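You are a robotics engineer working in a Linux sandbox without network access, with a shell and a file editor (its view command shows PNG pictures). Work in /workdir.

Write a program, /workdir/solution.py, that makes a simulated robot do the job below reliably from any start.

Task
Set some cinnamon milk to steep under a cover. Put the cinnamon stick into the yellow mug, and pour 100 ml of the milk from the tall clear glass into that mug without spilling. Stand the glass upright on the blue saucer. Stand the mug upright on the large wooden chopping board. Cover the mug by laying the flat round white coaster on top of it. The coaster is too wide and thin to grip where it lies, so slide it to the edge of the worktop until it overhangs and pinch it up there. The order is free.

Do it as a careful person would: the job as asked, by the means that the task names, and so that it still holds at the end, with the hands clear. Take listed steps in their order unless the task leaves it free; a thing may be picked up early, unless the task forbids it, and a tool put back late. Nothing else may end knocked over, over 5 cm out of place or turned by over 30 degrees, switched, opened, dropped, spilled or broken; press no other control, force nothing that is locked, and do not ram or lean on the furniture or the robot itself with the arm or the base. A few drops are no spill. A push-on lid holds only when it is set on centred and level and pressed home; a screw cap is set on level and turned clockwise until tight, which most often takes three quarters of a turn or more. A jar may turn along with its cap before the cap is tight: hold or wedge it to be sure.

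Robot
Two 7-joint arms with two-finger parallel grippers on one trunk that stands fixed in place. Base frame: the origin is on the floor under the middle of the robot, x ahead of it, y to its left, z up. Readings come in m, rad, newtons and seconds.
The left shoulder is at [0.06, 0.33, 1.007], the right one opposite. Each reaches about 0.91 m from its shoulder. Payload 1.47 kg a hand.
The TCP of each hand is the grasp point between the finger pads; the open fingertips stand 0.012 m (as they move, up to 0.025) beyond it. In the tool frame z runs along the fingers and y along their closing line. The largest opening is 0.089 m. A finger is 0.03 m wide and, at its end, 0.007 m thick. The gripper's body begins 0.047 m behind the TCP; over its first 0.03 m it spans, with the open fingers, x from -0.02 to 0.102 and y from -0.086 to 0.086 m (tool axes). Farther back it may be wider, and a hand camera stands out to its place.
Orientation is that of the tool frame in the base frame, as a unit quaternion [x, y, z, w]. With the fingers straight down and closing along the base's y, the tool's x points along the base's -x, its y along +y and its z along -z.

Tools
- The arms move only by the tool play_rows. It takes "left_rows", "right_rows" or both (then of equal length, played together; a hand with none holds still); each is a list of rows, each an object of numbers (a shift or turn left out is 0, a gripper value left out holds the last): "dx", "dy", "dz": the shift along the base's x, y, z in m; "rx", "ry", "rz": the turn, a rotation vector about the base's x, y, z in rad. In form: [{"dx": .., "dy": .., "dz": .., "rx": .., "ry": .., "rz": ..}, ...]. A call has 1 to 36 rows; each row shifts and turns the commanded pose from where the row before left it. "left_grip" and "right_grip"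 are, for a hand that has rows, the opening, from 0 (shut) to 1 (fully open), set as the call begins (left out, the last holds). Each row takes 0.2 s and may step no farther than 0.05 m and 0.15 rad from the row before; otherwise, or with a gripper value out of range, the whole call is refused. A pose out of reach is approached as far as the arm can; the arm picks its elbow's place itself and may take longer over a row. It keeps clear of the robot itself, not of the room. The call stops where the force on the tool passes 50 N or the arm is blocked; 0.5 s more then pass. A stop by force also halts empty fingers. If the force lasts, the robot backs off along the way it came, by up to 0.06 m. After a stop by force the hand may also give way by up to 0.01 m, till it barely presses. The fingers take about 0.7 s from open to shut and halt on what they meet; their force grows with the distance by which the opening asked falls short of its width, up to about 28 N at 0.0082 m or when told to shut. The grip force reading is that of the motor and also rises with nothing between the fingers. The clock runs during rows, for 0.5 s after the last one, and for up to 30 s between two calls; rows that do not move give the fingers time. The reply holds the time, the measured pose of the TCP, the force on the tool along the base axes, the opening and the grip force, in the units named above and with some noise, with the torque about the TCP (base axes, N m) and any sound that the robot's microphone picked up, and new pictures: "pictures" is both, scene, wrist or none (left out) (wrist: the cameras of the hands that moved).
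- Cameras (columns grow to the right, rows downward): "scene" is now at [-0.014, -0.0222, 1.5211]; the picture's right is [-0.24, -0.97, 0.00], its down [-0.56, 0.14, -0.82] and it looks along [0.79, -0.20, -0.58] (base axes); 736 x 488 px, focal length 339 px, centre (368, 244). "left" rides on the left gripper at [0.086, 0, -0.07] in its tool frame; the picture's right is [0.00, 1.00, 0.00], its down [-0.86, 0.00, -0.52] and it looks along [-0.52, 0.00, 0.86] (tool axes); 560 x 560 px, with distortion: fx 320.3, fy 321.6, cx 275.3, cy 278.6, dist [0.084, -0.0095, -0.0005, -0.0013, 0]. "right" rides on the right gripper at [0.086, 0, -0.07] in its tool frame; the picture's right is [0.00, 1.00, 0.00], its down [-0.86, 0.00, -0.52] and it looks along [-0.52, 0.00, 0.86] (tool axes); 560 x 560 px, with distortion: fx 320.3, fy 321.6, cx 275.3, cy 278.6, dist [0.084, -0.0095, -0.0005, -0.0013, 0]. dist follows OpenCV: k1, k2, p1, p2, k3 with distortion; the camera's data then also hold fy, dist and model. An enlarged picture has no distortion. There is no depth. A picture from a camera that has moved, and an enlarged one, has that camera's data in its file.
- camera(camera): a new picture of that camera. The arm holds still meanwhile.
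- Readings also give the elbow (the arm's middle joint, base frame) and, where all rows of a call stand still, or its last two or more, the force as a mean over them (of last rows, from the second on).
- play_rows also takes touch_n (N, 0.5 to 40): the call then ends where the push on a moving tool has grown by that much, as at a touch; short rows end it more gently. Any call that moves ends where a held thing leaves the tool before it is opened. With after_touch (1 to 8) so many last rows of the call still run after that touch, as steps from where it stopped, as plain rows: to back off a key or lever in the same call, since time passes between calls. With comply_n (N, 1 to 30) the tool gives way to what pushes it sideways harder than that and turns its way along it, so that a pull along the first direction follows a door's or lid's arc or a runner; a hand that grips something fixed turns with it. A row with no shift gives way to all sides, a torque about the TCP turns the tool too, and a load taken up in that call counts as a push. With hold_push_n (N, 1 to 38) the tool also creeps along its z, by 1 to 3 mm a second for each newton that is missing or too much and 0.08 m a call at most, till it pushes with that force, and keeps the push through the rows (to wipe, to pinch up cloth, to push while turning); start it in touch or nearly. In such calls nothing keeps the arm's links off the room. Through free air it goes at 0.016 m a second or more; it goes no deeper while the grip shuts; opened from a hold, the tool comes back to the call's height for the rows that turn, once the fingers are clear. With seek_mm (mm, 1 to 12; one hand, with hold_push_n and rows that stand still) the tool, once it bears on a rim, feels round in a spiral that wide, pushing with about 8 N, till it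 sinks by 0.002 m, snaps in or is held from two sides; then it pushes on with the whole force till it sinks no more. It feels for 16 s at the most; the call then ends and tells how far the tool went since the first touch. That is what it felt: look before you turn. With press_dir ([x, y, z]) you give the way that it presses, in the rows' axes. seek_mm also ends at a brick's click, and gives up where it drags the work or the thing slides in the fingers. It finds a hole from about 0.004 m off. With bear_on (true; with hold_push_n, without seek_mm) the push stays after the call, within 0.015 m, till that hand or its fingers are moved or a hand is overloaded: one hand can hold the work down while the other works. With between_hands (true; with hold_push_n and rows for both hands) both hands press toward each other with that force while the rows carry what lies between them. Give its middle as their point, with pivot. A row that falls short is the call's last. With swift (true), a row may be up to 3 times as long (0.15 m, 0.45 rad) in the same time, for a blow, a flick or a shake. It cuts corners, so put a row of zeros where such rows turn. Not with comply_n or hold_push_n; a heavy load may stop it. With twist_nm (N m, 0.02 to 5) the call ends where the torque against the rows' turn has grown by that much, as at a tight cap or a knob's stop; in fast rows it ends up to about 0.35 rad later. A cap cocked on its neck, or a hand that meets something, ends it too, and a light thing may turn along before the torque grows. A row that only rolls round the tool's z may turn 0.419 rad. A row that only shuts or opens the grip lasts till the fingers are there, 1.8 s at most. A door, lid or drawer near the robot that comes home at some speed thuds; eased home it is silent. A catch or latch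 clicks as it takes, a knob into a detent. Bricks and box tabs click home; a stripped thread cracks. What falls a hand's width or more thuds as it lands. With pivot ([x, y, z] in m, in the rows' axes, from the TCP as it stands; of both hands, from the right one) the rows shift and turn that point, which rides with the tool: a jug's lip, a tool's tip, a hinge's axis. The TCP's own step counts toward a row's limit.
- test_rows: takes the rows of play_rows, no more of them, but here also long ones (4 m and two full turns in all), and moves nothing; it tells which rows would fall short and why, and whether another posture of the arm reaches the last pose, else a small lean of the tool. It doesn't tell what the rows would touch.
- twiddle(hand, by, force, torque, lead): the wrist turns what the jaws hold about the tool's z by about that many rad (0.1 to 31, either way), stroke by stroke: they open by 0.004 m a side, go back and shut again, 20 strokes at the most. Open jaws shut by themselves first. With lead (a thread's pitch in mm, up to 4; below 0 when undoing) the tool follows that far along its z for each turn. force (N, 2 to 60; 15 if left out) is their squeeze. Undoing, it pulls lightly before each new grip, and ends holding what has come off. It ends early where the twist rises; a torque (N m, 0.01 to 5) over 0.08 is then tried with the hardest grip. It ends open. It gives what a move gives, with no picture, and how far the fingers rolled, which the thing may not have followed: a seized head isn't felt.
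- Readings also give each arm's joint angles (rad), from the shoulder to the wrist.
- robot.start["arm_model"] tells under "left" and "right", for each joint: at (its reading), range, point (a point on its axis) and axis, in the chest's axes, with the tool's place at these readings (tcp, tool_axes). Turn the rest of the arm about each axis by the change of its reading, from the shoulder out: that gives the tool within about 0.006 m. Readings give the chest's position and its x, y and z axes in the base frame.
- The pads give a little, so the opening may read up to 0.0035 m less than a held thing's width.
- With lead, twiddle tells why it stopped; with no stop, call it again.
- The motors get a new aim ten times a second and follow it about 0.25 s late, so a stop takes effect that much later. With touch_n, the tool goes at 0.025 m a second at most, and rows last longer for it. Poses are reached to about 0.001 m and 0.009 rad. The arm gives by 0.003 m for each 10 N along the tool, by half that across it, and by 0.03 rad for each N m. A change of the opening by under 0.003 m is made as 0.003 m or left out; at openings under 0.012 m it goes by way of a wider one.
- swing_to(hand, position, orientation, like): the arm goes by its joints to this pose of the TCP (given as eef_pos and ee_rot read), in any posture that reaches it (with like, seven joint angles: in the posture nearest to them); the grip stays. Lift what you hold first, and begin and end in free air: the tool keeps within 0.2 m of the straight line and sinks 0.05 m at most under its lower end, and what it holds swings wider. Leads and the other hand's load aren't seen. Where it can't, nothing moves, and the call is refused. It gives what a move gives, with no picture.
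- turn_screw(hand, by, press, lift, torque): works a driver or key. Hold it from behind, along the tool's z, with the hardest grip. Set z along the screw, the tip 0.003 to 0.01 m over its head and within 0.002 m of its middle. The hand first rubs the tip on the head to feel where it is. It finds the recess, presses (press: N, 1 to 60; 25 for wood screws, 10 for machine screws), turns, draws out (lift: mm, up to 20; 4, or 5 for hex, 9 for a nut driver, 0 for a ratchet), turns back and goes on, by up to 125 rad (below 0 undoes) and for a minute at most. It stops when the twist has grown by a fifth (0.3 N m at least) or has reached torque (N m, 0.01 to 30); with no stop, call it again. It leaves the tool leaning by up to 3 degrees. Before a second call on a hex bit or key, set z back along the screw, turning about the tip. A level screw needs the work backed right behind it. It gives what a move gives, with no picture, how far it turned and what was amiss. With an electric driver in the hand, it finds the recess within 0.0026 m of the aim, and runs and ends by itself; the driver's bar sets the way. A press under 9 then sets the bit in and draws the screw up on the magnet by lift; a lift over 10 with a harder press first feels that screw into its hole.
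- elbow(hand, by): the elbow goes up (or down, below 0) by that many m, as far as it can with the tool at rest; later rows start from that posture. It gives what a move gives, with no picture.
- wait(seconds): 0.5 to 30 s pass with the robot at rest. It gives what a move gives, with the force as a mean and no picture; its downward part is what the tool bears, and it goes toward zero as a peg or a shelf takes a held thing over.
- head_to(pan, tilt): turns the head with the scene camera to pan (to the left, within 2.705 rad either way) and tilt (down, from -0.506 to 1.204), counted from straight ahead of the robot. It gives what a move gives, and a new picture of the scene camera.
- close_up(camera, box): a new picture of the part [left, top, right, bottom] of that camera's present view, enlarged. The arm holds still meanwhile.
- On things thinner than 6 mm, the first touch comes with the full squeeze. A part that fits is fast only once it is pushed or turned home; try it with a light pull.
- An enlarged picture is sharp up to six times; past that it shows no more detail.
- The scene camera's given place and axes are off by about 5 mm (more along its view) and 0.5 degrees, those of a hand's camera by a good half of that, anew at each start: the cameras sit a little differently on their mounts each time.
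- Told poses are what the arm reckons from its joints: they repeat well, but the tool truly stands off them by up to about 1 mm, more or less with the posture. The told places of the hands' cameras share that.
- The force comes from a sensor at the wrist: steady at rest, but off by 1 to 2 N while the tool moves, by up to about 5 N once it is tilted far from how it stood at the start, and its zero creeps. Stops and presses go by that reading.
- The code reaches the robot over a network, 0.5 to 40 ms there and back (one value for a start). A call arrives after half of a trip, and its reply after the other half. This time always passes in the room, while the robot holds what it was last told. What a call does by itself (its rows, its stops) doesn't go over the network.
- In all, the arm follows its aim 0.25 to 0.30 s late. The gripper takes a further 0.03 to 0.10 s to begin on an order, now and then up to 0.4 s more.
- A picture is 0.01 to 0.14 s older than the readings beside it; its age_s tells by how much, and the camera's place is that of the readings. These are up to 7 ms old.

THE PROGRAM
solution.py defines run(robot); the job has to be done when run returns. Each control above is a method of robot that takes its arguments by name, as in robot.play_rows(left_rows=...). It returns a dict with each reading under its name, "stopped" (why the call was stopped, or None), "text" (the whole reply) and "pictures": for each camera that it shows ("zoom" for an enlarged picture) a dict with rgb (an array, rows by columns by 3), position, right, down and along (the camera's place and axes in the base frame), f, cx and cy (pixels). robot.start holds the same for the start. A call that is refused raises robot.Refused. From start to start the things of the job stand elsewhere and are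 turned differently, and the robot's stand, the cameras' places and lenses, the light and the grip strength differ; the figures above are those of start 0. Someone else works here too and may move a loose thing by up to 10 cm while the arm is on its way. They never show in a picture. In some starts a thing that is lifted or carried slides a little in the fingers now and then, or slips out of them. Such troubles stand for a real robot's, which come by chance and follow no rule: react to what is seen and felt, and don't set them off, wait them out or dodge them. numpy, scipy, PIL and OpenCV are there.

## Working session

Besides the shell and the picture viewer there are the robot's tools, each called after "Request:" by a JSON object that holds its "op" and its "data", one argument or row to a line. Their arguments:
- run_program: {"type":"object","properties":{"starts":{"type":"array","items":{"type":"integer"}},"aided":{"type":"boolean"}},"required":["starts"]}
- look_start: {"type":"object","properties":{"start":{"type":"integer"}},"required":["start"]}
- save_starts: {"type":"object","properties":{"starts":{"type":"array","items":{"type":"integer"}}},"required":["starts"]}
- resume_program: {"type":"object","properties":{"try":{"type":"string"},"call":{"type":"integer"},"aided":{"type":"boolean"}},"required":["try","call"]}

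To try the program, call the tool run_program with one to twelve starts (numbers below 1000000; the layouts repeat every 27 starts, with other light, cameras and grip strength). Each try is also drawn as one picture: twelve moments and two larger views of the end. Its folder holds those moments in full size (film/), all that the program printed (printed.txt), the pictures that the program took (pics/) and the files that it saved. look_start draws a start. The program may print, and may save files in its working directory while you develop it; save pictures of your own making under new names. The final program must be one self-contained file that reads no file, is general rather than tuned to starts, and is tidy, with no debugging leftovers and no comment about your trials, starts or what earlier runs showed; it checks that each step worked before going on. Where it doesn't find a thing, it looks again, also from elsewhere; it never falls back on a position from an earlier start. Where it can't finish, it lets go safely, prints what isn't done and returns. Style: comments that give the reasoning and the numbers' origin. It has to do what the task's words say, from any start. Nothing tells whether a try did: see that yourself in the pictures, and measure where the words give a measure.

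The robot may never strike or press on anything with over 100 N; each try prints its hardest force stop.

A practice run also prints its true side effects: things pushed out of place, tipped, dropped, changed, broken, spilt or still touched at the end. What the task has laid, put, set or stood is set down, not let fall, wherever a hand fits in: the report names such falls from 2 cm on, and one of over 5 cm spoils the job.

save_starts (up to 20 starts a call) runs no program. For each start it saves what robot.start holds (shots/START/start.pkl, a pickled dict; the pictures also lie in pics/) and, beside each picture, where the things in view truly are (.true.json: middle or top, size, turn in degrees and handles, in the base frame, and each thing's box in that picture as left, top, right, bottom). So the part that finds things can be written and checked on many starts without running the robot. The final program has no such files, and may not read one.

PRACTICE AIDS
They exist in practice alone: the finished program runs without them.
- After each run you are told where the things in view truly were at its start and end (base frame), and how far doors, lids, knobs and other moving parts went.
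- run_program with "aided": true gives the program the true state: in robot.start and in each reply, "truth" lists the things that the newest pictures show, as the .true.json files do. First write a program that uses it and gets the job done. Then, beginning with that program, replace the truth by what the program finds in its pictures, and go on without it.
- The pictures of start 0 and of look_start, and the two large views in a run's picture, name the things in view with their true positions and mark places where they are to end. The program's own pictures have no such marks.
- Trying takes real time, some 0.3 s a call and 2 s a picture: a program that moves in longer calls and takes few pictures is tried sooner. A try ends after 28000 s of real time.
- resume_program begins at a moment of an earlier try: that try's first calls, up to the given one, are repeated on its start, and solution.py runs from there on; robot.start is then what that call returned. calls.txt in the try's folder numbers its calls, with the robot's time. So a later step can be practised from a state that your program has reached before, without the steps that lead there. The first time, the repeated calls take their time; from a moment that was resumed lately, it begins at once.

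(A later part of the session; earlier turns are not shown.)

```bash
cd /workdir; cat src/a_head.py src/b_geometry.py src/c_plan.py
```

```text
"""Cinnamon milk, set to steep under a cover.

The mug goes onto the board first, while it is empty. Then the stick goes in, 100 ml of milk are
poured, the glass is stood on the saucer, and the coaster is slid to the edge, pinched and laid on.

The head camera finds the things to about a centimetre, a hand camera again just before each is
used. Moves are chosen by a search over grips and arm postures against a model of the worktop.
Lengths are in m, angles in rad, volumes in ml, and places in the base frame.
"""
from collections import namedtuple
from functools import partial

import cv2
import numpy as np
from scipy.optimize import least_squares
from scipy.spatial.transform import Rotation

DEG = np.pi / 180
UP = np.array([0.0, 0.0, 1.0])
HANDS = ("left", "right")
DOSE = 100.0

# The sizes of the kitchen's things, as measured in enlarged pictures.
TOP, TOP_THICKNESS, TOP_WIDTH = 0.91, 0.028, 1.18       # the worktop
BOARD_SIZE, BOARD_HEIGHT = (0.45, 0.32), 0.018
MUG_HEIGHT, MUG_RADIUS, MUG_INNER, MUG_FLOOR = 0.092, 0.041, 0.0355, 0.006
HANDLE_REACH, HANDLE_LOW, HANDLE_HIGH = 0.076, 0.012, 0.081
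HANDLE_LINE = ((0.050, 0.074), (0.060, 0.074), (0.068, 0.068), (0.070, 0.056), (0.069, 0.044),
               (0.065, 0.033), (0.058, 0.025), (0.049, 0.020))     # its middle, as (reach, height)
GLASS_HEIGHT, GLASS_FOOT_RADIUS, GLASS_RADIUS = 0.140, 0.027, 0.032
GLASS_FLOOR, GLASS_BORE = 0.010, (0.025, 0.030)    # inner radius at the floor and at the rim
GLASS_SOLE, GLASS_LIP = 0.0255, 0.0285          # radii of the lines that its foot and rim show
SAUCER_RADIUS, SAUCER_HEIGHT, SAUCER_WELL = 0.065, 0.018, 0.005
COASTER_RADIUS, COASTER_HEIGHT = 0.066, 0.007
STICK_LENGTH, STICK_WIDTH, STICK_HEIGHT = 0.080, 0.012, 0.010

HEAD = np.array([0.0, 0.0, 1.51])               # about where the head's camera is
OPEN = 0.089                                    # the jaws' widest opening


class Trouble(Exception):
    """A step did not go as planned; it may be tried again after a fresh look."""


class NoWay(Trouble):
    """Neither arm can begin a step as things stand; nothing has been moved."""


# ---------------------------------------------------------------------------------------------
# Geometry and kinematics
# ---------------------------------------------------------------------------------------------

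def heading(angle):
    return np.array([np.cos(angle), np.sin(angle), 0.0])


def bearing(vector):
    return float(np.arctan2(vector[1], vector[0]))


def flat(vectors):
    """Length of the level part of a vector, or of many."""
    return np.hypot(vectors[..., 0], vectors[..., 1])


def at_height(point, z):
    return np.array([point[0], point[1], z])


def turn(vector):
    """Rotation matrices of rotation vectors."""
    return Rotation.from_rotvec(vector).as_matrix()


def turn_between(start, end):
    """Rotation vectors, about the base's axes, that carry one orientation into another."""
    return Rotation.from_matrix(end @ np.swapaxes(start, -1, -2)).as_rotvec()


def tool_frame(azimuth, pitch, roll=0.0):
    """Fingers pointing along an azimuth, pitched down; with no roll the camera is on top."""
    z = heading(azimuth) * np.cos(pitch) - UP * np.sin(pitch)
    y = heading(azimuth - np.pi / 2)
    return turn(z * roll) @ np.column_stack([np.cross(y, z), y, z])


def circle(radius, z, count):
    angles = np.linspace(0, 2 * np.pi, count, endpoint=False)
    return np.column_stack([radius * np.cos(angles), radius * np.sin(angles), np.full(count, z)])


class Arm:
    """Kinematics of one arm from the robot's own model, for many postures at once."""

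    def __init__(self, start, hand):
        model = start["arm_model"][hand]
        chest, chest_axes = np.array(start["chest position"]), np.array(start["chest axes"])
        axes = np.array(model["axis"]) @ chest_axes
        self.axes = axes / np.linalg.norm(axes, axis=1, keepdims=True)
        self.points = np.array(model["point"]) @ chest_axes + chest
        self.tcp = np.array(model["tcp"]) @ chest_axes + chest
        self.frame = (np.array(model["tool_axes"]) @ chest_axes).T
        self.readings = np.array(model["at"])
        self.low, self.high = np.array(model["range"]).T
        self.shoulder = self.points[1]
        self.sense = np.sign(self.axes[0, 2])       # the left arm's first joint turns clockwise
        self.skews = [np.cross(np.eye(3), axis) for axis in self.axes]

    def forward(self, joints):
        """Tool places and frames, joint points and joint axes for postures of shape (n, 7)."""
        angles = (joints - self.readings)[:, :, None, None]
        sines, versines = np.sin(angles), 1 - np.cos(angles)
        rotation = np.broadcast_to(np.eye(3), (len(joints), 3, 3))
        point = np.broadcast_to(self.points[0], (len(joints), 3))
        links = np.diff(np.vstack([self.points, self.tcp]), axis=0)
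        points, axes = [], []
        for j, skew in enumerate(self.skews):
            points.append(point)
            axes.append(rotation @ self.axes[j])
            rotation = rotation @ (np.eye(3) + sines[:, j] * skew + versines[:, j] * (skew @ skew))
            point = point + rotation @ links[j]
        return point, rotation @ self.frame, np.stack(points, 1), np.stack(axes, 1)

    def approach(self, joints, places, frames, rounds, damping=1e-5):
        """Least joint motion toward tool poses, which is how play_rows steers the arm.

        Returns the postures, the error left, and how far each is from a singular posture.
        """
        for remaining in range(rounds, -1, -1):
            place, frame, points, axes = self.forward(joints)
            error = np.hstack([places - place, np.cross(frame, frames, axis=1).sum(2) / 2])
            jacobian = np.concatenate([np.cross(axes, place[:, None] - points), axes], 2)
            gram = np.swapaxes(jacobian, 1, 2) @ jacobian
            if remaining:
                pull = np.linalg.solve(gram + damping * np.eye(6), error[..., None])
                step = (jacobian @ pull)[..., 0]
                step /= np.maximum(1, np.abs(step).max(1, keepdims=True) / 0.6)
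                joints = np.clip(joints + step, self.low, self.high)
        reversed_frame = (frame * frames).sum((1, 2)) < 0
        miss = np.abs(error).max(1) + reversed_frame
        return joints, miss, np.sqrt(np.abs(np.linalg.det(gram)))

    def postures(self, places, frames):
        """Distinct postures for each tool pose, as (index of the pose, joints)."""
        # Seeds: the elbow above the arm's line or to either side of it, times the wrist's bends.
        seeds = np.array([[swivel, 0.3, -1.4 * swivel, 1.7, twist, bend, roll]
                          for swivel in (-0.7, 0.0, 0.7)
                          for twist, bend in ((0, 1.2), (0, -0.9), (2.0, 1.2), (-2.0, 1.2))
                          for roll in (-1.6, 1.6)])
        index = np.repeat(np.arange(len(places)), len(seeds))
        joints = np.tile(seeds, (len(places), 1))
        wrists = (places - 0.25 * frames[:, :, 2] - self.shoulder)[index]
        joints[:, 0] += self.sense * np.arctan2(wrists[:, 1], wrists[:, 0])
        joints, _, _ = self.approach(joints, places[index], frames[index], 14, damping=5e-3)
        joints, miss, _ = self.approach(joints, places[index], frames[index], 4)
        reached = miss < 1e-3
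        index, joints = index[reached], joints[reached]
        _, first = np.unique(np.column_stack([index, np.round(joints / 0.6)]), axis=0,
                             return_index=True)
        return index[first], joints[first]


# ---------------------------------------------------------------------------------------------
# Clearance and the search for moves
# ---------------------------------------------------------------------------------------------

# One straight move of the tool. "load" holds the spheres of a carried thing in the tool frame;
# "touch" lists the (part, obstacle) pairs that are meant to meet, with part "all" for the hand.
Leg = namedtuple("Leg", "place frame width load touch", defaults=(None, ()))

# A way to do one stage of a step: its legs, how much it is disliked, and what it has settled.
Option = namedtuple("Option", "legs cost choice")

# A planned run of stages: "first" and "last" are postures, "choice" is all that has been settled,
# and "stages" holds, for each stage, its legs and what had been settled with it.
Plan = namedtuple("Plan", "hand first last stages cost choice")

Prism = namedtuple("Prism", "x y yaw half_x half_y radius low high")


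def post(place, radius, low, high):
    return Prism(place[0], place[1], 0.0, 0.0, 0.0, radius, low, high)


def spheres(points, radius):
    points = np.reshape(points, (-1, 3))
    return np.column_stack([points, np.broadcast_to(radius, len(points))])


def fingertip(width):
    """How far the fingertips stand beyond the TCP; the linkage swings them out as it shuts."""
    return float(np.interp(width, (0.0, 0.025, 0.061, OPEN), (0.025, 0.024, 0.020, 0.012)))


def finger_spheres(width):
    tip, half = fingertip(width), width / 2
    return np.array([[x, side * (half + out), tip - back, radius]
                     for x in (-0.010, 0.010) for side in (-1, 1)
                     for out, back, radius in ((0.003, 0.004, 0.005), (0.006, 0.022, 0.007))])


def palm_spheres(width):
    """Knuckles, body, the boss under it, camera and wrist housing, from pictures and touches."""
    widths = (0.008, 0.025, 0.061, OPEN)
    out = np.interp(width, widths, (0.056, 0.064, 0.078, 0.086)) - 0.014
    back = np.interp(width, widths, (-0.043, -0.047, -0.058, -0.070))
    paired = [(0, width / 2 + 0.012, fingertip(width) - 0.045, 0.014), (0, out, back, 0.016),
              (0, 0.045, -0.09, 0.016), (0.004, 0.026, -0.071, 0.026), (0, 0.018, -0.115, 0.036),
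              (-0.041, 0.004, -0.097, 0.016)]
    return np.array([(x, side * y, z, r) for x, y, z, r in paired for side in (-1, 1)]
                    + [(0.095, 0, -0.083, 0.022), (0.065, 0, -0.105, 0.014), (0, 0, -0.16, 0.040),
                       (0, 0, -0.21, 0.045), (0, 0, -0.27, 0.047)])


def arm_spheres(arm, points, axes):
    """Upper arm, elbow, the plate that joins its outer end to the forearm, forearm and wrist."""
    elbow, wrist, side = points[:, 3], points[:, 5], -arm.sense * axes[:, 3]
    forearm = axes[:, 4] * np.sign((axes[:, 4] * (wrist - elbow)).sum(1, keepdims=True))
    stub = wrist - 0.25 * forearm
    balls = (((points[:, 1] + 2 * points[:, 2]) / 3, 0.08), (elbow - 0.015 * side, 0.07),
             (elbow + 0.06 * side, 0.065), ((elbow + stub) / 2 + 0.08 * side, 0.055),
             (stub + 0.065 * side, 0.055), (stub, 0.06), (wrist - 0.17 * forearm, 0.055),
             (wrist - 0.09 * forearm, 0.065), (wrist + 0.04 * axes[:, 5], 0.05),
             (wrist - 0.04 * axes[:, 5], 0.05))
    return np.stack([centre for centre, _ in balls], 1), np.array([radius for _, radius in balls])


def gaps(prisms, centres, radii):
    """Distance from spheres (n, m) to upright prisms with round corners (k): shape (n, m, k)."""
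    x, y, yaw, half_x, half_y, radius, low, high = np.array(prisms, np.float32).T
    centres = centres.astype(np.float32)[..., None]
    dx, dy, z = centres[..., 0, :] - x, centres[..., 1, :] - y, centres[..., 2, :]
    a = np.abs(dx * np.cos(yaw) + dy * np.sin(yaw)) - half_x
    b = np.abs(dy * np.cos(yaw) - dx * np.sin(yaw)) - half_y
    side = np.maximum(np.sqrt(np.maximum(a, 0) ** 2 + np.maximum(b, 0) ** 2) - radius, 0)
    over = np.maximum(np.maximum(low - z, z - high), 0)
    return np.sqrt(side * side + over * over) - np.asarray(radii, np.float32)[..., None]


class Planner:
    """Beam search over the stages of a step, for one arm among given obstacles."""

    # Least clearance. Fingers and loads pass close by design; the arm's model is the roughest.
    MARGINS = {"fingers": 0.003, "load": 0.003, "palm": 0.003, "arm": 0.010}
    ROOMY = 0.03            # more clearance than this earns nothing: twice the head camera's error
    LIMIT_MARGIN = 0.07     # rad that every joint stays inside its range

    def __init__(self, hand, arm, obstacles, leeway=0.0):
        self.hand, self.arm, self.leeway = hand, arm, leeway      # leeway is taken off the margins
        self.names, self.prisms = list(obstacles), list(obstacles.values())

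    def clearance(self, joints, width, loads=None, touch=()):
        """The clearance to spare in each posture."""
        place, frame, points, axes = self.arm.forward(joints)
        parts = {"fingers": finger_spheres(width), "palm": palm_spheres(width)}
        if loads is not None:
            parts["load"] = loads
        centres = {part: place[:, None] + balls[..., :3] @ np.swapaxes(frame, 1, 2)
                   for part, balls in parts.items()}
        radii = {part: balls[..., 3] for part, balls in parts.items()}
        centres["arm"], radii["arm"] = arm_spheres(self.arm, points, axes)
        spare = np.ones(len(joints))
        for part, balls in centres.items():
            skipped = {name for who, name in touch if who == part or (who == "all" and part != "arm")}
            if part == "arm":
                skipped.add(self.hand + " base")
            # Only obstacles near the cloud of all these spheres need the exact test.
            low, high = balls.min((0, 1)), balls.max((0, 1))
            near = gaps(self.prisms, (low + high)[None, None] / 2,
                        np.linalg.norm(high - low) / 2 + radii[part].max())[0, 0] < 2 * self.ROOMY
            prisms = [p for p, name, close in zip(self.prisms, self.names, near)
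                      if close and name not in skipped]
            if prisms:
                least = gaps(prisms, balls, radii[part]).min((1, 2))
                spare = np.minimum(spare, least - self.MARGINS[part] + self.leeway)
        # The hand against its own upper arm, and the wrist against the column it stands on.
        own = np.linalg.norm(centres["palm"] - centres["arm"][:, :1], axis=2) - radii["palm"] - 0.08
        column = gaps([self.prisms[self.names.index(self.hand + " base")]], centres["arm"][:, 6:],
                      radii["arm"][6:])
        return np.minimum(spare, np.minimum(own.min(1), column.min((1, 2))))

    def swings_clear(self, starts, ends):
        """Which straight ways in joint space keep 0.015 of clearance, or gain it out of a tighter end."""
        # A step of 0.06 rad moves the hand by 0.05 at most, which is less than any thing's width.
        postures = np.linspace(starts, ends, int(np.abs(ends - starts).max() / 0.06) + 2)
        spare = self.clearance(postures.reshape(-1, 7), OPEN).reshape(len(postures), -1)
        gained = [spare[end] + 0.05 * np.abs(postures - postures[end]).max(2) for end in (0, -1)]
        return np.all(spare > np.minimum(0.015, np.minimum(*gained)) - 0.001, axis=0)

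    def swing_way(self, start, end):
        """Postures through which the arm swings clear: straight, else by the shortest detour, or None."""
        if self.swings_clear(start[None], end[None])[0]:
            return [end]
        # In a detour each joint is at its own share of the way, and up to 0.5 rad astray.
        shares, strays = np.random.default_rng(0).uniform(0, 1, (2, 400, 7))
        vias = np.clip(start + shares * (end - start) + strays - 0.5, self.arm.low + 0.2, self.arm.high - 0.2)
        vias = vias[self.clearance(vias, OPEN) > 2 * self.ROOMY]
        vias = vias[np.argsort(np.linalg.norm(vias - start, axis=1) + np.linalg.norm(vias - end, axis=1))]
        for first in range(0, len(vias), 20):
            some = vias[first:first + 20]
            clear = self.swings_clear(start, some) & self.swings_clear(some, end)
            if clear.any():
                return [some[clear][0], end]
        return None

    def follow(self, joints, options):
        """Run each option's legs from its posture. Returns end postures and costs (inf: no way)."""
        joints, cost = joints.copy(), np.zeros(len(joints))
        for number, model in enumerate(options[0].legs):
            alive = np.flatnonzero(np.isfinite(cost))
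            if not len(alive):
                break
            legs = [options[i].legs[number] for i in alive]
            loads = None if model.load is None else np.array([leg.load for leg in legs])
            place, frame, _, _ = self.arm.forward(joints[alive])
            shift = np.array([leg.place for leg in legs]) - place
            spin = turn_between(frame, np.array([leg.frame for leg in legs]))
            # Steps of 3 cm or 0.17 rad are too short to jump over any of the things.
            size = np.maximum(np.linalg.norm(shift, axis=1) / 0.03, np.linalg.norm(spin, axis=1) / 0.17)
            counts = np.maximum(1, np.ceil(size))
            worst = np.zeros(len(alive))
            for step in range(1, int(counts.max()) + 1):
                on = np.flatnonzero((step <= counts) & np.isfinite(worst))
                if not len(on):
                    break
                share, before = (step / counts[on])[:, None], joints[alive[on]]
                after, miss, agility = self.arm.approach(
                    before, place[on] + share * shift[on], turn(share * spin[on]) @ frame[on], 3)
                joints[alive[on]] = after
                spare = self.clearance(after, model.width, None if loads is None else loads[on],
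                                       model.touch)
                limit = np.minimum(after - self.arm.low, self.arm.high - after).min(1)
                travel = np.abs(after - before).max(1)
                # Agility is about 0.1 in the open and 0 with the arm stretched or axes in line.
                unease = (np.maximum(0, 1 - spare / self.ROOMY) ** 2 + np.maximum(0, 1 - limit / 0.4) ** 2
                          + 2 * np.maximum(0, 1 - agility / 0.04) ** 2)
                unease[(miss > 1e-3) | (spare < 0) | (limit < self.LIMIT_MARGIN) | (travel > 0.5)
                       | (agility < 0.008)] = np.inf
                worst[on] = np.maximum(worst[on], unease)
                cost[alive[on]] += 0.03 * travel
            cost[alive] += worst * min(1.0, 3 / len(options[0].legs))
        return joints, cost

    def extend(self, plans, stage, breadth):
        """Try every option of the next stage on every plan, and keep the best."""
        offers = {id(plan.choice): plan.choice for plan in plans}
        offers = {key: stage(self.hand, choice) for key, choice in offers.items()}
        pairs = [(plan, option) for plan in plans for option in offers[id(plan.choice)]]
        if not pairs:
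            return []
        lasts, costs = self.follow(np.array([plan.last for plan, _ in pairs]), [o for _, o in pairs])
        costs += [plan.cost + option.cost for plan, option in pairs]
        return self.best([(plan, option, last, cost) for (plan, option), last, cost
                          in zip(pairs, lasts, costs) if np.isfinite(cost)], breadth)

    @staticmethod
    def best(results, breadth):
        """The cheapest, with at most four postures for an option, so that the beam stays varied."""
        kept, choices, counts = [], {}, {}
        for plan, option, last, cost in sorted(results, key=lambda result: result[3]):
            key = id(option)
            counts[key] = counts.get(key, 0) + 1
            if counts[key] <= 4 and len(kept) < breadth:
                choice = choices.setdefault(key, {**plan.choice, **option.choice})
                kept.append(Plan(plan.hand, plan.first, last, plan.stages + [(option.legs, choice)],
                                 cost, choice))
        return kept

    def search(self, stages, joints, choice, free, breadth):
        """Plans for all stages, best first.

        They begin in the present posture or, if free, in any posture at the first leg's pose.
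        """
        if free:
            options = stages[0](self.hand, choice)
            if not options:
                return []
            index, firsts = self.arm.postures(np.array([o.legs[0].place for o in options]),
                                              np.array([o.legs[0].frame for o in options]))
            if not len(index):
                return []
            lasts, costs = self.follow(firsts, [options[i] for i in index])
            costs += 0.05 * np.abs(firsts - joints).max(1) + [options[i].cost for i in index]
            plans = self.best([(Plan(self.hand, first, first, [], 0.0, choice), options[i], last, cost)
                               for i, first, last, cost in zip(index, firsts, lasts, costs)
                               if np.isfinite(cost)], breadth)
        else:
            plans = self.extend([Plan(self.hand, joints, joints, [], 0.0, choice)], stages[0], breadth)
        for stage in stages[1:]:
            plans = self.extend(plans, stage, breadth)
        return plans
```

```bash
cd /workdir; cat src/d_moves.py | head -300
```

```text
# ---------------------------------------------------------------------------------------------
# The scene, and the ways in which each stage of the job can be done
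# ---------------------------------------------------------------------------------------------

# "foot" is the middle of a thing's underside; "yaw" points along the stick or to the handle.
Thing = namedtuple("Thing", "foot yaw")

# A held thing's foot and axes in the tool frame, and its outline as spheres in its own axes.
Grip = namedtuple("Grip", "foot frame outline")

# Where a hand's swings begin and end: they may sink 0.05, and the glass is 0.14 tall.
HIGH = TOP + 0.25

# Side grips, as (pitch of the fingers, height of the TCP, how far it stops short of the axis, cost).
# Each is as low as the palm, 0.047 behind the TCP, allows: the more of a vessel stands above the
# pads, the further it can slide before it is lost, and the flatter the fingers, the more does.
SIDE_GRIPS = {"mug": ((12 * DEG, 0.048, 0.007, 0.0), (20 * DEG, 0.055, 0.008, 1.0),
                      (30 * DEG, 0.060, 0.008, 1.6), (45 * DEG, 0.070, 0.005, 3.2),
                      (62 * DEG, 0.066, 0.005, 3.2)),
              "glass": ((20 * DEG, 0.070, 0.005, 0.0), (26 * DEG, 0.075, 0.007, 0.3))}
WIDTHS = {"mug": 0.080, "glass": 0.059, "stick": STICK_WIDTH, "coaster": COASTER_HEIGHT}
STAND_OFF = 0.085       # from here the open fingertips are 0.03 clear of the mug
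CARRY = 0.035           # vessels are carried low, just over the board and saucer, in case they slip

STICK_OPENING = 0.036   # leaves 0.012 to either side of the stick
STICK_END = 0.014       # the stick is held this far from its end, so that the rest can hang down
FINGER_HALF = 0.015     # half the width of a finger

OVERHANG_DEPTH = 0.024  # the coaster's middle stays this far on the worktop: 0.042 overhangs
PINCH_OPENING = 0.04
PINCH_RADIUS = MUG_RADIUS + 0.005   # the lower fingertip has to stay outside the mug's rim

MOST_TILT = 88 * DEG    # the glass is all but empty there


def fan(middle, reach, step):
    """Angles to both sides of a middle one, each with a small cost for its distance from it."""
    count = int(round(reach / step))
    return [(middle + k * step, 0.15 * (k * step) ** 2) for k in range(-count, count + 1)]


def outline(name, yaw=0.0):
    """A thing's outline as spheres about its foot; yaw turns the mug's handle."""
    if name == "mug":
        handle = [heading(yaw) * (HANDLE_REACH - 0.012) + UP * z for z in (0.025, 0.047, 0.069)]
        return np.vstack([spheres(circle(MUG_RADIUS, 0, 10), 0), spheres(handle, 0.012),
                          spheres(UP * MUG_HEIGHT / 2, MUG_RADIUS),
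                          spheres(circle(MUG_RADIUS, MUG_HEIGHT, 10), 0)])
    if name == "glass":
        return np.vstack([spheres(circle(GLASS_FOOT_RADIUS, 0, 8), 0),
                          spheres(np.outer((0.03, 0.055, 0.08, 0.108), UP), (0.028, 0.029, 0.030, 0.031)),
                          spheres(circle(GLASS_RADIUS, GLASS_HEIGHT, 8), 0)])
    if name == "coaster":
        return spheres(circle(COASTER_RADIUS, 0, 14), 0)
    return spheres([(x, 0, STICK_HEIGHT / 2) for x in (-0.035, 0, 0.035)], STICK_HEIGHT / 2)


def grip_on(foot, axes, shape, place, frame):
    """The grip of a tool at (place, frame) on a thing at (foot, axes)."""
    return Grip((foot - place) @ frame, frame.T @ axes, shape)


def slip(before, after):
    """How far a held thing has slid and turned between two grips."""
    return np.linalg.norm([after.foot - before.foot, turn_between(before.frame, after.frame)], axis=1)


def carrying(grip, foot, axes, width, touch=()):
    """The leg that brings a held thing to a foot and axes."""
    frame = axes @ grip.frame.T
    load = spheres(grip.outline[:, :3] @ grip.frame.T + grip.foot, grip.outline[:, 3])
    return Leg(foot - frame @ grip.foot, frame, width, load, touch)


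class Scene:
    """What is known of the worktop and the things on it."""

    def __init__(self, facing, edge):
        self.facing, self.edge = facing, edge       # the front edge: its inward bearing and distance
        self.inward, self.leftward = heading(facing), heading(facing + np.pi / 2)
        self.middle = 0.0           # where along that edge the worktop's middle is, to about 0.05
        self.things = {}
        self.missing = set()        # things that were searched for in vain; they stay as obstacles
        self.spiced = False         # whether the stick is in the mug
        self.filled = None          # the milk that the glass held at first
        self.milk = None            # and what it holds now

    def knows(self, *names):
        return all(name in self.things and name not in self.missing for name in names)

    def spice(self):
        self.spiced = True
        self.things.pop("stick", None)

    def poured(self):
        """A pour is true to about 3 ml, so 5 ml short is not topped up; an empty glass gives no more."""
        return self.filled is not None and self.milk < max(self.filled - DOSE + 5, 10)

    def covered(self):
        return "coaster" in self.things and self.things["coaster"].foot[2] > TOP + MUG_HEIGHT / 2

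    def depth(self, point):
        """How far a point lies behind the front edge."""
        return float(np.dot(point, self.inward)) - self.edge

    def spot(self, along, depth):
        """The point of the worktop at a place along its edge and a depth behind it."""
        return self.leftward * along + self.inward * (self.edge + depth) + UP * TOP

    def within_ends(self, points, margin):
        return np.abs(points @ self.leftward - self.middle) < TOP_WIDTH / 2 - margin

    def on_board(self, points, margin):
        """Whether points lie over the board, at least a margin from its edges."""
        if "board" not in self.things:
            return np.zeros(points.shape[:-1], bool)
        foot, yaw = self.things["board"]
        offsets = np.abs((points - foot) @ turn(UP * yaw))[..., :2]
        return np.all(offsets < np.array(BOARD_SIZE) / 2 - margin, axis=-1)

    def ground(self, name, points):
        """The heights at which a thing rests if its middle is over these points."""
        heights = TOP + BOARD_HEIGHT * (self.on_board(points, 0.0) & (name != "board"))
        for upper, lower, reach, rise in (("coaster", "mug", MUG_RADIUS, MUG_HEIGHT),
                                          ("glass", "saucer", 0.03, SAUCER_WELL)):
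            if name == upper and lower in self.things:
                foot = self.things[lower].foot
                heights = np.where(flat(points - foot) < reach, foot[2] + rise, heights)
        return heights

    def free_spots(self, name, around):
        """The nearest level, free places for a vessel, 0.04 apart, as (foot, cost)."""
        radius = MUG_RADIUS if name == "mug" else GLASS_RADIUS
        points = around + np.vstack([circle(reach, 0, 24) for reach in np.arange(0, 0.3, 0.01)])
        on_board = self.on_board(points, radius)
        points[:, 2] = TOP + BOARD_HEIGHT * on_board
        level = on_board | self.within_ends(points, 0.12) & ~self.on_board(points, -radius - 0.01)
        others = [prism for other, prism in self.obstacles().items()
                  if other in self.things and other not in (name, "board")]
        free = gaps(others, points[:, None], radius + 0.015).min((1, 2)) > 0
        spots = []
        for point in points[level & free]:
            if self.depth(point) > 0.06 and all(flat(point - spot) > 0.04 for spot in spots):
                spots.append(point)
        return [(spot, 10 * flat(spot - around)) for spot in spots[:12]]

    def slab(self, near, far, high):
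        middle = self.inward * (self.edge + (near + far) / 2)
        return Prism(middle[0], middle[1], self.facing, (far - near) / 2, 2.0, 0.0, 0.0, high)

    def obstacles(self):
        # Whatever stands behind the job's things is kept clear of as one block, and so is the
        # far side of the aisle, which is 0.97 wide.
        behind = max([0.3] + [self.depth(thing.foot) for name, thing in self.things.items()
                              if name != "board"]) + 0.09
        found = {"worktop": self.slab(0.0, 2.0, TOP), "behind": self.slab(behind, 2.0, TOP + 0.12),
                 "aisle": self.slab(-2.0, -0.9, 2.5)}
        for name, (foot, yaw) in self.things.items():
            x, y, z = foot
            if name == "board":
                found[name] = Prism(x, y, yaw, BOARD_SIZE[0] / 2, BOARD_SIZE[1] / 2, 0, z, z + BOARD_HEIGHT)
            elif name == "stick":
                found[name] = Prism(x, y, yaw, STICK_LENGTH / 2, STICK_WIDTH / 2, 0, z, z + STICK_HEIGHT)
            else:
                radius, height = {"mug": (MUG_RADIUS, MUG_HEIGHT), "glass": (GLASS_RADIUS, GLASS_HEIGHT),
                                  "saucer": (SAUCER_RADIUS, SAUCER_HEIGHT),
                                  "coaster": (COASTER_RADIUS, COASTER_HEIGHT)}[name]
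                found[name] = post(foot, radius, z, z + height)
            if name == "mug":
                x, y, _ = foot + heading(yaw) * (HANDLE_REACH - 0.02)
                found["handle"] = Prism(x, y, yaw, 0.013, 0.0, 0.007, z + HANDLE_LOW, z + HANDLE_HIGH)
        return found


class Moves:
    """Stages for the planner. Each lists its options, given the hand and the choices so far."""

    def __init__(self, scene, arms):
        self.scene, self.arms = scene, arms

    def outward(self, hand, point):
        """The bearing from a shoulder to a point, along which the arm reaches best."""
        return bearing(point - self.arms[hand].shoulder)

    def overhead(self, hand, place, frame, width, **extras):
        """The leg to high over a place, drawn in to where the wrist is at most 0.58 from the shoulder."""
        wrist = at_height(place, HIGH) - 0.25 * frame[:, 2] - self.arms[hand].shoulder
        excess = max(0.0, flat(wrist) - np.sqrt(0.58 ** 2 - wrist[2] ** 2))
        return Leg(at_height(place, HIGH) - heading(bearing(wrist)) * min(excess, 0.2), frame, width, **extras)

    def afresh(self, failed, stage, hand, choice):
        """A stage's options; those within 20 degrees of an orientation that has failed are less liked."""
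        def repeats(frame):
            return sum(np.linalg.norm(turn_between(other, frame)) < 20 * DEG for other in failed)

        return [option._replace(cost=option.cost + 0.4 * repeats(option.legs[-1].frame))
                for option in stage(hand, choice)]

    def look_out(self, point, hand, choice):
        """High over the worktop, where the camera looks steeply at a point or as near to it as can be."""
        options = []
        for aside in (0.0, 0.12, -0.12, 0.3, -0.3, 0.5, -0.5):
            aim = at_height(point, HIGH + 0.02) + self.scene.leftward * aside
            for azimuth, cost in fan(self.outward(hand, aim), 30 * DEG, 30 * DEG):
                leg = Leg(aim - heading(azimuth) * 0.17, tool_frame(azimuth, 35 * DEG), OPEN)
                options.append(Option([leg], cost + 10 * abs(aside), {}))
        return options

    def routes(self, start, end):
        """Ways for a held thing's foot, as (three waypoints, cost): low, round either side, or over."""
        low, middle = max(TOP + CARRY, end[2] + 0.017), (start + end) / 2
        if flat(end - start) < 0.025:
            return [([at_height(point, max(start[2], end[2] + 0.017)) for point in (start, middle, end)], 0.0)]
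        # The way round the front stays over the worktop, so that what slips does not go to the floor.
        front = middle - self.scene.inward * np.clip(self.scene.depth(middle) - 0.05, 0.0, 0.13)
        routes = []
        for via, z, cost in ((middle, low, 0.0), (front, low, 0.25), (middle + 0.09 * self.scene.inward, low, 0.3),
                             (middle, TOP + GLASS_HEIGHT + 0.03, 1.2)):
            # Passing over the saucer is less liked, since a vessel that slid lower would take it along.
            if "saucer" in self.scene.things:
                spans = flat(np.linspace((start, via), (via, end), 20) - self.scene.things["saucer"].foot)
                cost += 0.5 * (spans.min() < SAUCER_RADIUS + MUG_RADIUS)
            routes.append(([at_height(point, z) for point in (start, via, end)], cost))
        return routes

    def carry(self, name, choice, waypoints, azimuth):
        """Legs that take the held thing, upright, through waypoints and round to an azimuth."""
        gone = (("all", name),) + ((("all", "handle"),) if name == "mug" else ())
        swept = (azimuth - choice["azimuth"] + np.pi) % (2 * np.pi) - np.pi
        return [carrying(choice["grip"], point, turn(UP * (choice["azimuth"] + share * swept)),
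                         choice["width"], gone + ((("load", "worktop"), ("load", "board"), ("load", "saucer"))
                                                  if share == 0 else ()))
                for point, share in zip(waypoints, (0, 0.5, 1))]

    # ----- the mug and the glass -----

    def side_pose(self, name, choice):
        """The tool's pose when it grips a vessel."""
        place = (self.scene.things[name].foot + UP * choice["height"]
                 - heading(choice["azimuth"]) * choice["short"])
        return place, tool_frame(choice["azimuth"], choice["pitch"])

    def reach_vessel(self, name, hand, choice):
        """From high up to a place before the vessel from which the hand's camera sees all of it."""
        options = []
        for azimuth, cost in fan(self.outward(hand, self.scene.things[name].foot), 75 * DEG, 15 * DEG):
            for pitch, height, short, grip_cost in SIDE_GRIPS[name]:
                settled = {"azimuth": azimuth, "pitch": pitch, "height": height, "short": short}
                place, frame = self.side_pose(name, settled)
                near = place - heading(azimuth) * STAND_OFF + UP * 0.04
                options.append(Option([self.overhead(hand, near, frame, OPEN), Leg(near, frame, OPEN)],
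                                      cost + grip_cost, settled))
        return options

    def take_vessel(self, name, hand, choice):
        """Level with the grip, then straight in, so that the pads slide along the round wall."""
        foot, yaw = self.scene.things[name]
        azimuth = choice["azimuth"]
        place, frame = self.side_pose(name, choice)
        grip = grip_on(foot, turn(UP * azimuth), outline(name, yaw - azimuth), place, frame)
        legs = [Leg(place - heading(azimuth) * STAND_OFF, frame, OPEN),
                Leg(place, frame, OPEN, touch=(("all", name),))]
        return [Option(legs, 0.0, {"grip": grip, "foot": foot, "width": WIDTHS[name],
                                   "handle": yaw - azimuth})]

    def put_vessel(self, name, spots, hand, choice):
        """Carry a vessel to one of the spots, given as (foot, cost), and stand it there."""
        options = []
        for spot, spot_cost in spots:
            for azimuth, cost in fan(self.outward(hand, spot), 60 * DEG, 20 * DEG) + [(choice["azimuth"], 0.0)]:
                for waypoints, route_cost in self.routes(choice["foot"], spot):
                    legs = self.carry(name, choice, waypoints, azimuth)
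                    legs.append(carrying(choice["grip"], spot, turn(UP * azimuth), choice["width"],
                                         legs[0].touch))
                    options.append(Option(legs, spot_cost + cost + route_cost,
                                          {"azimuth": azimuth, "foot": spot, "leg": legs[-1]}))
        return options

    def leave_vessel(self, name, hand, choice):
        """Straight back with open fingers, then up."""
        leg = choice["leg"]
        back = leg.place - heading(choice["azimuth"]) * STAND_OFF
        gone = (("all", name), ("all", "handle")) if name == "mug" else (("all", name),)
        return [Option([Leg(back, leg.frame, OPEN, touch=gone),
                        self.overhead(hand, back, leg.frame, OPEN, touch=gone)], 0.0, {})]

    def board_spots(self):
        """Places on the board, with the mug's wall at least 0.065 from its edges."""
        foot, yaw = self.scene.things["board"]
        spots = [foot + UP * BOARD_HEIGHT + heading(yaw) * along + heading(yaw + np.pi / 2) * across
                 for along in (-0.10, -0.06, 0.06, 0.10) for across in (-0.05, 0.0, 0.05)]
        # Everything else is brought to the mug, so it should be near the arm that reaches the
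        # glass; with its fingers steeply down, as for the stick, an arm works well out to 0.65.
        glass = self.scene.things.get("glass", self.scene.things["mug"]).foot
        shoulder = min((arm.shoulder for arm in self.arms.values()),
                       key=lambda point: flat(point - glass) + 2 * flat(point - foot))
        costs = [8 * max(0.0, flat(spot - shoulder) - 0.65) + 2 * flat(spot - foot) for spot in spots]
        return sorted(zip(spots, costs), key=lambda pair: pair[1])[:3]

    def saucer_spots(self):
```

```bash
cd /workdir; cat src/d_moves.py | tail -n +301
```

```text
        return [(self.scene.things["saucer"].foot + UP * SAUCER_WELL, 0.0)]

    # ----- pouring -----

    def tipped(self, choice, tilt):
        """The leg that holds the glass at a tilt, with its lip over the mug and its wall off the rim."""
        mug = self.scene.things["mug"].foot
        toward = heading(choice["azimuth"] + choice["slant"])
        slope = tilt + np.arctan2(GLASS_RADIUS - GLASS_FOOT_RADIUS, GLASS_HEIGHT)
        # The wall keeps 0.012 from the rim, more while the glass is still upright. The lip ends
        # 0.008 short of the mug's axis, since the stream leaves it with some speed.
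        gap, lip = np.interp(tilt, (0, 30 * DEG), (0.025, 0.012)), -0.008
        rise = min(0.075, (gap + (lip + MUG_RADIUS) * np.cos(slope)) / np.sin(slope))
        if slope < np.pi / 4:
            lip = min(lip, (rise * np.sin(slope) - gap) / np.cos(slope) - MUG_RADIUS)
        axes = turn(np.cross(UP, toward) * tilt) @ turn(UP * choice["azimuth"])
        foot = (mug + toward * lip + UP * (MUG_HEIGHT + rise)
                - axes @ (heading(choice["slant"]) * GLASS_RADIUS + UP * GLASS_HEIGHT))
        return carrying(choice["grip"], foot, axes, choice["width"], (("all", "glass"), ("load", "mug")))

    def bring_glass(self, hand, choice):
        """Carry the glass to the mug's side.

        It will be tipped slantwise: straight sideways the palm would bear on the mug's rim, and
        straight ahead the wrist would have to climb high over it.
        """
        options = []
        for azimuth, cost in fan(self.outward(hand, self.scene.things["mug"].foot), 60 * DEG, 20 * DEG):
            for slant, slant_cost in ((45, 0.0), (-45, 0.0), (28, 0.2), (-28, 0.2), (58, 0.2), (-58, 0.2)):
                settled = {**choice, "azimuth": azimuth, "slant": slant * DEG}
                stance = self.tipped(settled, 0.0)
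                settled["foot"] = foot = stance.place + stance.frame @ choice["grip"].foot
                for waypoints, route_cost in self.routes(choice["foot"], foot - UP * 0.017):
                    legs = self.carry("glass", choice, waypoints, azimuth)
                    legs.append(stance._replace(touch=legs[-1].touch))
                    options.append(Option(legs, cost + slant_cost + route_cost, settled))
        return options

    def tip_glass(self, hand, choice):
        """All the way over and back."""
        tilts = (15 * DEG, 30 * DEG, 50 * DEG, 70 * DEG, MOST_TILT, 60 * DEG, 30 * DEG, 0.0)
        return [Option([self.tipped(choice, tilt) for tilt in tilts], 0.0, {})]

    # ----- the stick -----

    def stick_pose(self, choice):
        """The tool's pose with the lowest corner of its pads on the worktop beside the stick."""
        corner = self.scene.things["stick"].foot - heading(choice["azimuth"]) * (STICK_LENGTH / 2 - STICK_END)
        place = corner + tool_frame(choice["azimuth"], choice["pitch"]) @ (FINGER_HALF, 0, -fingertip(STICK_WIDTH))
        return place, tool_frame(choice["azimuth"], choice["pitch"], choice["roll"])

    def reach_stick(self, hand, choice):
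        """The fingers slope along the stick, over one of its ends."""
        options = []
        for end in (0.0, np.pi):
            for pitch, cost in ((42, 0.0), (52, 0.1), (62, 0.3), (75, 0.6), (87, 0.8)):
                for roll in (0.0, np.pi):
                    settled = {"azimuth": self.scene.things["stick"].yaw + end, "pitch": pitch * DEG, "roll": roll}
                    place, frame = self.stick_pose(settled)
                    near = place + UP * 0.06 - heading(settled["azimuth"]) * 0.02
                    options.append(Option([self.overhead(hand, near, frame, STICK_OPENING),
                                           Leg(near, frame, STICK_OPENING)], cost + 0.05 * roll, settled))
        return options

    def take_stick(self, hand, choice):
        foot, yaw = self.scene.things["stick"]
        azimuth = yaw if np.cos(yaw - choice["azimuth"]) > 0 else yaw + np.pi
        place, frame = self.stick_pose({**choice, "azimuth": azimuth})
        grip = grip_on(foot, turn(UP * azimuth), outline("stick"), place, frame)
        touch = (("all", "stick"), ("fingers", "worktop"), ("fingers", "board"), ("load", "worktop"),
                 ("load", "board"))
        lifted = foot + UP * 0.04
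        legs = [Leg(place + UP * 0.025, frame, STICK_OPENING), Leg(place, frame, STICK_OPENING, touch=touch),
                carrying(grip, lifted, turn(UP * azimuth), STICK_WIDTH, touch)]
        raised = self.overhead(hand, place, frame, STICK_WIDTH, load=legs[-1].load, touch=touch)
        return [Option(legs + [raised], 0.0, {"grip": grip, "azimuth": azimuth})]

    def stick_in_mug(self, choice):
        """Legs to over the mug and into it, with the hand rolled over so that the stick hangs down."""
        grip, pitch = choice["grip"], choice["drop pitch"]
        frame = tool_frame(choice["drop azimuth"], pitch, choice["roll"] + np.pi)
        axes = frame @ grip.frame
        held = grip.foot + grip.frame @ (STICK_END - STICK_LENGTH / 2, 0, 0)
        # The held end goes 0.02 past the mug's axis and the free end to 0.005 over its floor,
        # unless the fingers' lower edge would then come within 0.007 of the near rim.
        past, rim = 0.02, np.sqrt(MUG_INNER ** 2 - 0.021 ** 2)
        clear = MUG_HEIGHT + (2 * FINGER_HALF + 0.007 - (past + rim) * np.sin(pitch)) / np.cos(pitch)
        height = max(MUG_FLOOR + 0.005 - axes[2, 0] * (STICK_LENGTH - STICK_END), clear)
        point = self.scene.things["mug"].foot + heading(choice["drop azimuth"]) * past + UP * height
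        foot = point + frame @ (grip.foot - held)
        gone = (("all", "stick"),)
        return [carrying(grip, foot + UP * 0.11, axes, STICK_WIDTH, gone),
                carrying(grip, foot, axes, STICK_WIDTH, gone + (("fingers", "mug"), ("load", "mug"),
                                                                ("load", "board")))]

    def bring_stick(self, hand, choice):
        options = []
        for azimuth, cost in fan(self.outward(hand, self.scene.things["mug"].foot), 150 * DEG, 30 * DEG):
            for pitch, pitch_cost in ((72, 0.0), (62, 0.1), (52, 0.3), (40, 0.5), (30, 0.7)):
                # The stick has to hang within 28 degrees of upright to fit the mug's bore.
                if 88 * DEG < pitch * DEG + choice["pitch"] < 118 * DEG:
                    settled = {**choice, "drop azimuth": azimuth, "drop pitch": pitch * DEG}
                    over = self.stick_in_mug(settled)[0]
                    turned = self.overhead(hand, over.place, over.frame, STICK_WIDTH, load=over.load, touch=over.touch)
                    options.append(Option([turned, over], 0.2 * cost + pitch_cost, settled))
        return options

    def put_stick(self, hand, choice):
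        over, inside = self.stick_in_mug(choice)
        out = Leg(inside.place + UP * 0.07, inside.frame, 0.02, touch=inside.touch)
        return [Option([over, inside, out, self.overhead(hand, out.place, out.frame, 0.02)], 0.0, {})]

    # ----- the coaster -----

    def reach_coaster(self, hand, choice):
        """Shut fingers over the coaster's middle."""
        foot, options = self.scene.things["coaster"].foot, []
        for azimuth, cost in fan(self.outward(hand, foot), 80 * DEG, 40 * DEG):
            for pitch, pitch_cost in ((90, 0.0), (70, 0.3), (50, 0.6)):
                frame = tool_frame(azimuth, pitch * DEG)
                near = foot + UP * 0.15 - heading(azimuth) * 0.09 * np.cos(pitch * DEG)
                options.append(Option([self.overhead(hand, near, frame, 0.0), Leg(near, frame, 0.0)],
                                      cost + pitch_cost, {"frame": frame}))
        return options

    def slide_coaster(self, ends, hand, choice):
        """Press on its middle and draw it to one of the ends, given as (place along the edge, cost)."""
        foot, frame, options = self.scene.things["coaster"].foot, choice["frame"], []
        lowest = frame @ (-FINGER_HALF if frame[2, 0] > 0.05 else 0.0, 0, fingertip(0.0))
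        place = foot + UP * COASTER_HEIGHT - lowest
        # It may brush past the board, whose place is only known to 0.015, so it is drawn smaller.
        grip = grip_on(foot, np.eye(3), spheres(circle(COASTER_RADIUS - 0.015, 0, 14), 0), place, frame)
        touch = (("all", "coaster"), ("fingers", "worktop"), ("load", "worktop"))
        if foot[2] > TOP:
            touch += (("fingers", "board"), ("load", "board"))
        for along, cost in ends:
            end = self.scene.spot(along, OVERHANG_DEPTH)
            drawn = carrying(grip, end, np.eye(3), 0.0, touch)
            options.append(Option([Leg(place + UP * 0.015, frame, 0.0), Leg(place, frame, 0.0, touch=touch), drawn,
                                   Leg(drawn.place + UP * 0.03, frame, 0.0, touch=touch),
                                   self.overhead(hand, drawn.place, frame, 0.0)], cost, {"foot": end}))
        return options

    def pinch_pose(self, choice):
        frame = tool_frame(choice["azimuth"], 0.0, choice["roll"])
        place = (self.scene.things["coaster"].foot + UP * COASTER_HEIGHT / 2
                 - frame[:, 2] * (PINCH_RADIUS + fingertip(COASTER_HEIGHT)))
        return place, frame

    def reach_overhang(self, hand, choice):
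        """Level fingers, one over the other, before the overhang and high enough to look at it."""
        options = []
        # A coaster that lies askew on the mug is pinched again, from wherever it stands out.
        for azimuth, cost in (fan(self.outward(hand, self.scene.things["mug"].foot), 90 * DEG, 15 * DEG)
                              if self.scene.covered() else fan(self.scene.facing, 30 * DEG, 10 * DEG)):
            for roll in (-np.pi / 2, np.pi / 2):
                settled = {"azimuth": azimuth, "roll": roll}
                place, frame = self.pinch_pose(settled)
                near = place - frame[:, 2] * 0.04 + UP * 0.10
                options.append(Option([self.overhead(hand, near, frame, PINCH_OPENING),
                                       Leg(near, frame, PINCH_OPENING)], cost, settled))
        return options

    def pinch_coaster(self, hand, choice):
        foot = self.scene.things["coaster"].foot
        place, frame = self.pinch_pose(choice)
        axes = turn(UP * choice["azimuth"])
        grip = grip_on(foot, axes, outline("coaster"), place, frame)
        touch = (("all", "coaster"), ("load", "worktop"), ("load", "mug"))
        # The hand goes up and a little back, to take the lower knuckle round the edge.
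        lifted = foot - frame[:, 2] * 0.01 + UP * 0.09
        legs = [Leg(place - frame[:, 2] * 0.04, frame, PINCH_OPENING),
                Leg(place, frame, PINCH_OPENING, touch=touch), carrying(grip, lifted, axes, COASTER_HEIGHT, touch)]
        return [Option(legs, 0.0, {"grip": grip, "foot": lifted})]

    def bring_coaster(self, hand, choice):
        """To just before the mug, and high enough for the camera to see its rim."""
        mug, options = self.scene.things["mug"], []
        rim = mug.foot + UP * MUG_HEIGHT
        for azimuth, cost in fan(self.outward(hand, rim), 75 * DEG, 15 * DEG):
            # The lower finger opens to below the top of the handle, so it has to pass beside it.
            if np.cos(mug.yaw - azimuth) < -np.cos(30 * DEG):
                continue
            for rise, rise_cost in ((0.075, 0.0), (0.04, 0.3), (0.11, 0.3)):
                before = rim - heading(azimuth) * 0.05 + UP * rise
                start = at_height(choice["foot"], before[2])
                legs = self.carry("coaster", {**choice, "width": COASTER_HEIGHT},
                                  (start, (start + before) / 2, before), azimuth)
                options.append(Option(legs, cost + rise_cost, {"azimuth": azimuth}))
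        return options

    def lay_coaster(self, hand, choice):
        """Down onto the rim, then straight back from under it, and up."""
        rim, axes = self.scene.things["mug"].foot + UP * MUG_HEIGHT, turn(UP * choice["azimuth"])
        touch = (("all", "coaster"), ("load", "mug"), ("fingers", "mug"), ("fingers", "handle"))
        over, laid = (carrying(choice["grip"], rim + UP * rise, axes, COASTER_HEIGHT, touch)
                      for rise in (0.025, 0.0))
        back = laid.place - laid.frame[:, 2] * 0.06
        return [Option([over, laid, Leg(back, laid.frame, 0.025, touch=touch),
                        self.overhead(hand, back, laid.frame, 0.025, touch=touch)], 0.0, {})]


def parked(arm, hand, scene):
    """A folded posture, 66 degrees to the side: out of the head's view, yet clear of the aisle."""
    side = 1 if hand == "left" else -1
    return np.array([arm.sense * (scene.facing + side * 66 * DEG), -0.3, 0.0, 1.8, 0.0, 1.45, 0.0])


def robot_obstacles(arms, hand, other_joints):
    """The robot's own stand, head and arm bases, and the other arm where it rests."""
    found = {"stand": Prism(0.0, 0.0, 0.0, 0.22, 0.45, 0.0, 0.0, 0.76),
             "neck": post((-0.05, 0.0), 0.06, 0.7, 1.6), "head": post((-0.02, 0.0), 0.11, 1.38, 1.65)}
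    for name, arm in arms.items():
        found[name + " base"] = post(arm.shoulder, 0.075 if name == hand else 0.11, 0.7, 1.08)
        if name != hand:
            place, _, points, _ = arm.forward(other_joints[None])
            for label, point in (("elbow", points[0, 3]), ("wrist", points[0, 5]), ("hand", place[0])):
                found["other " + label] = post(point, 0.12, point[2] - 0.12, point[2] + 0.12)
    return found
```

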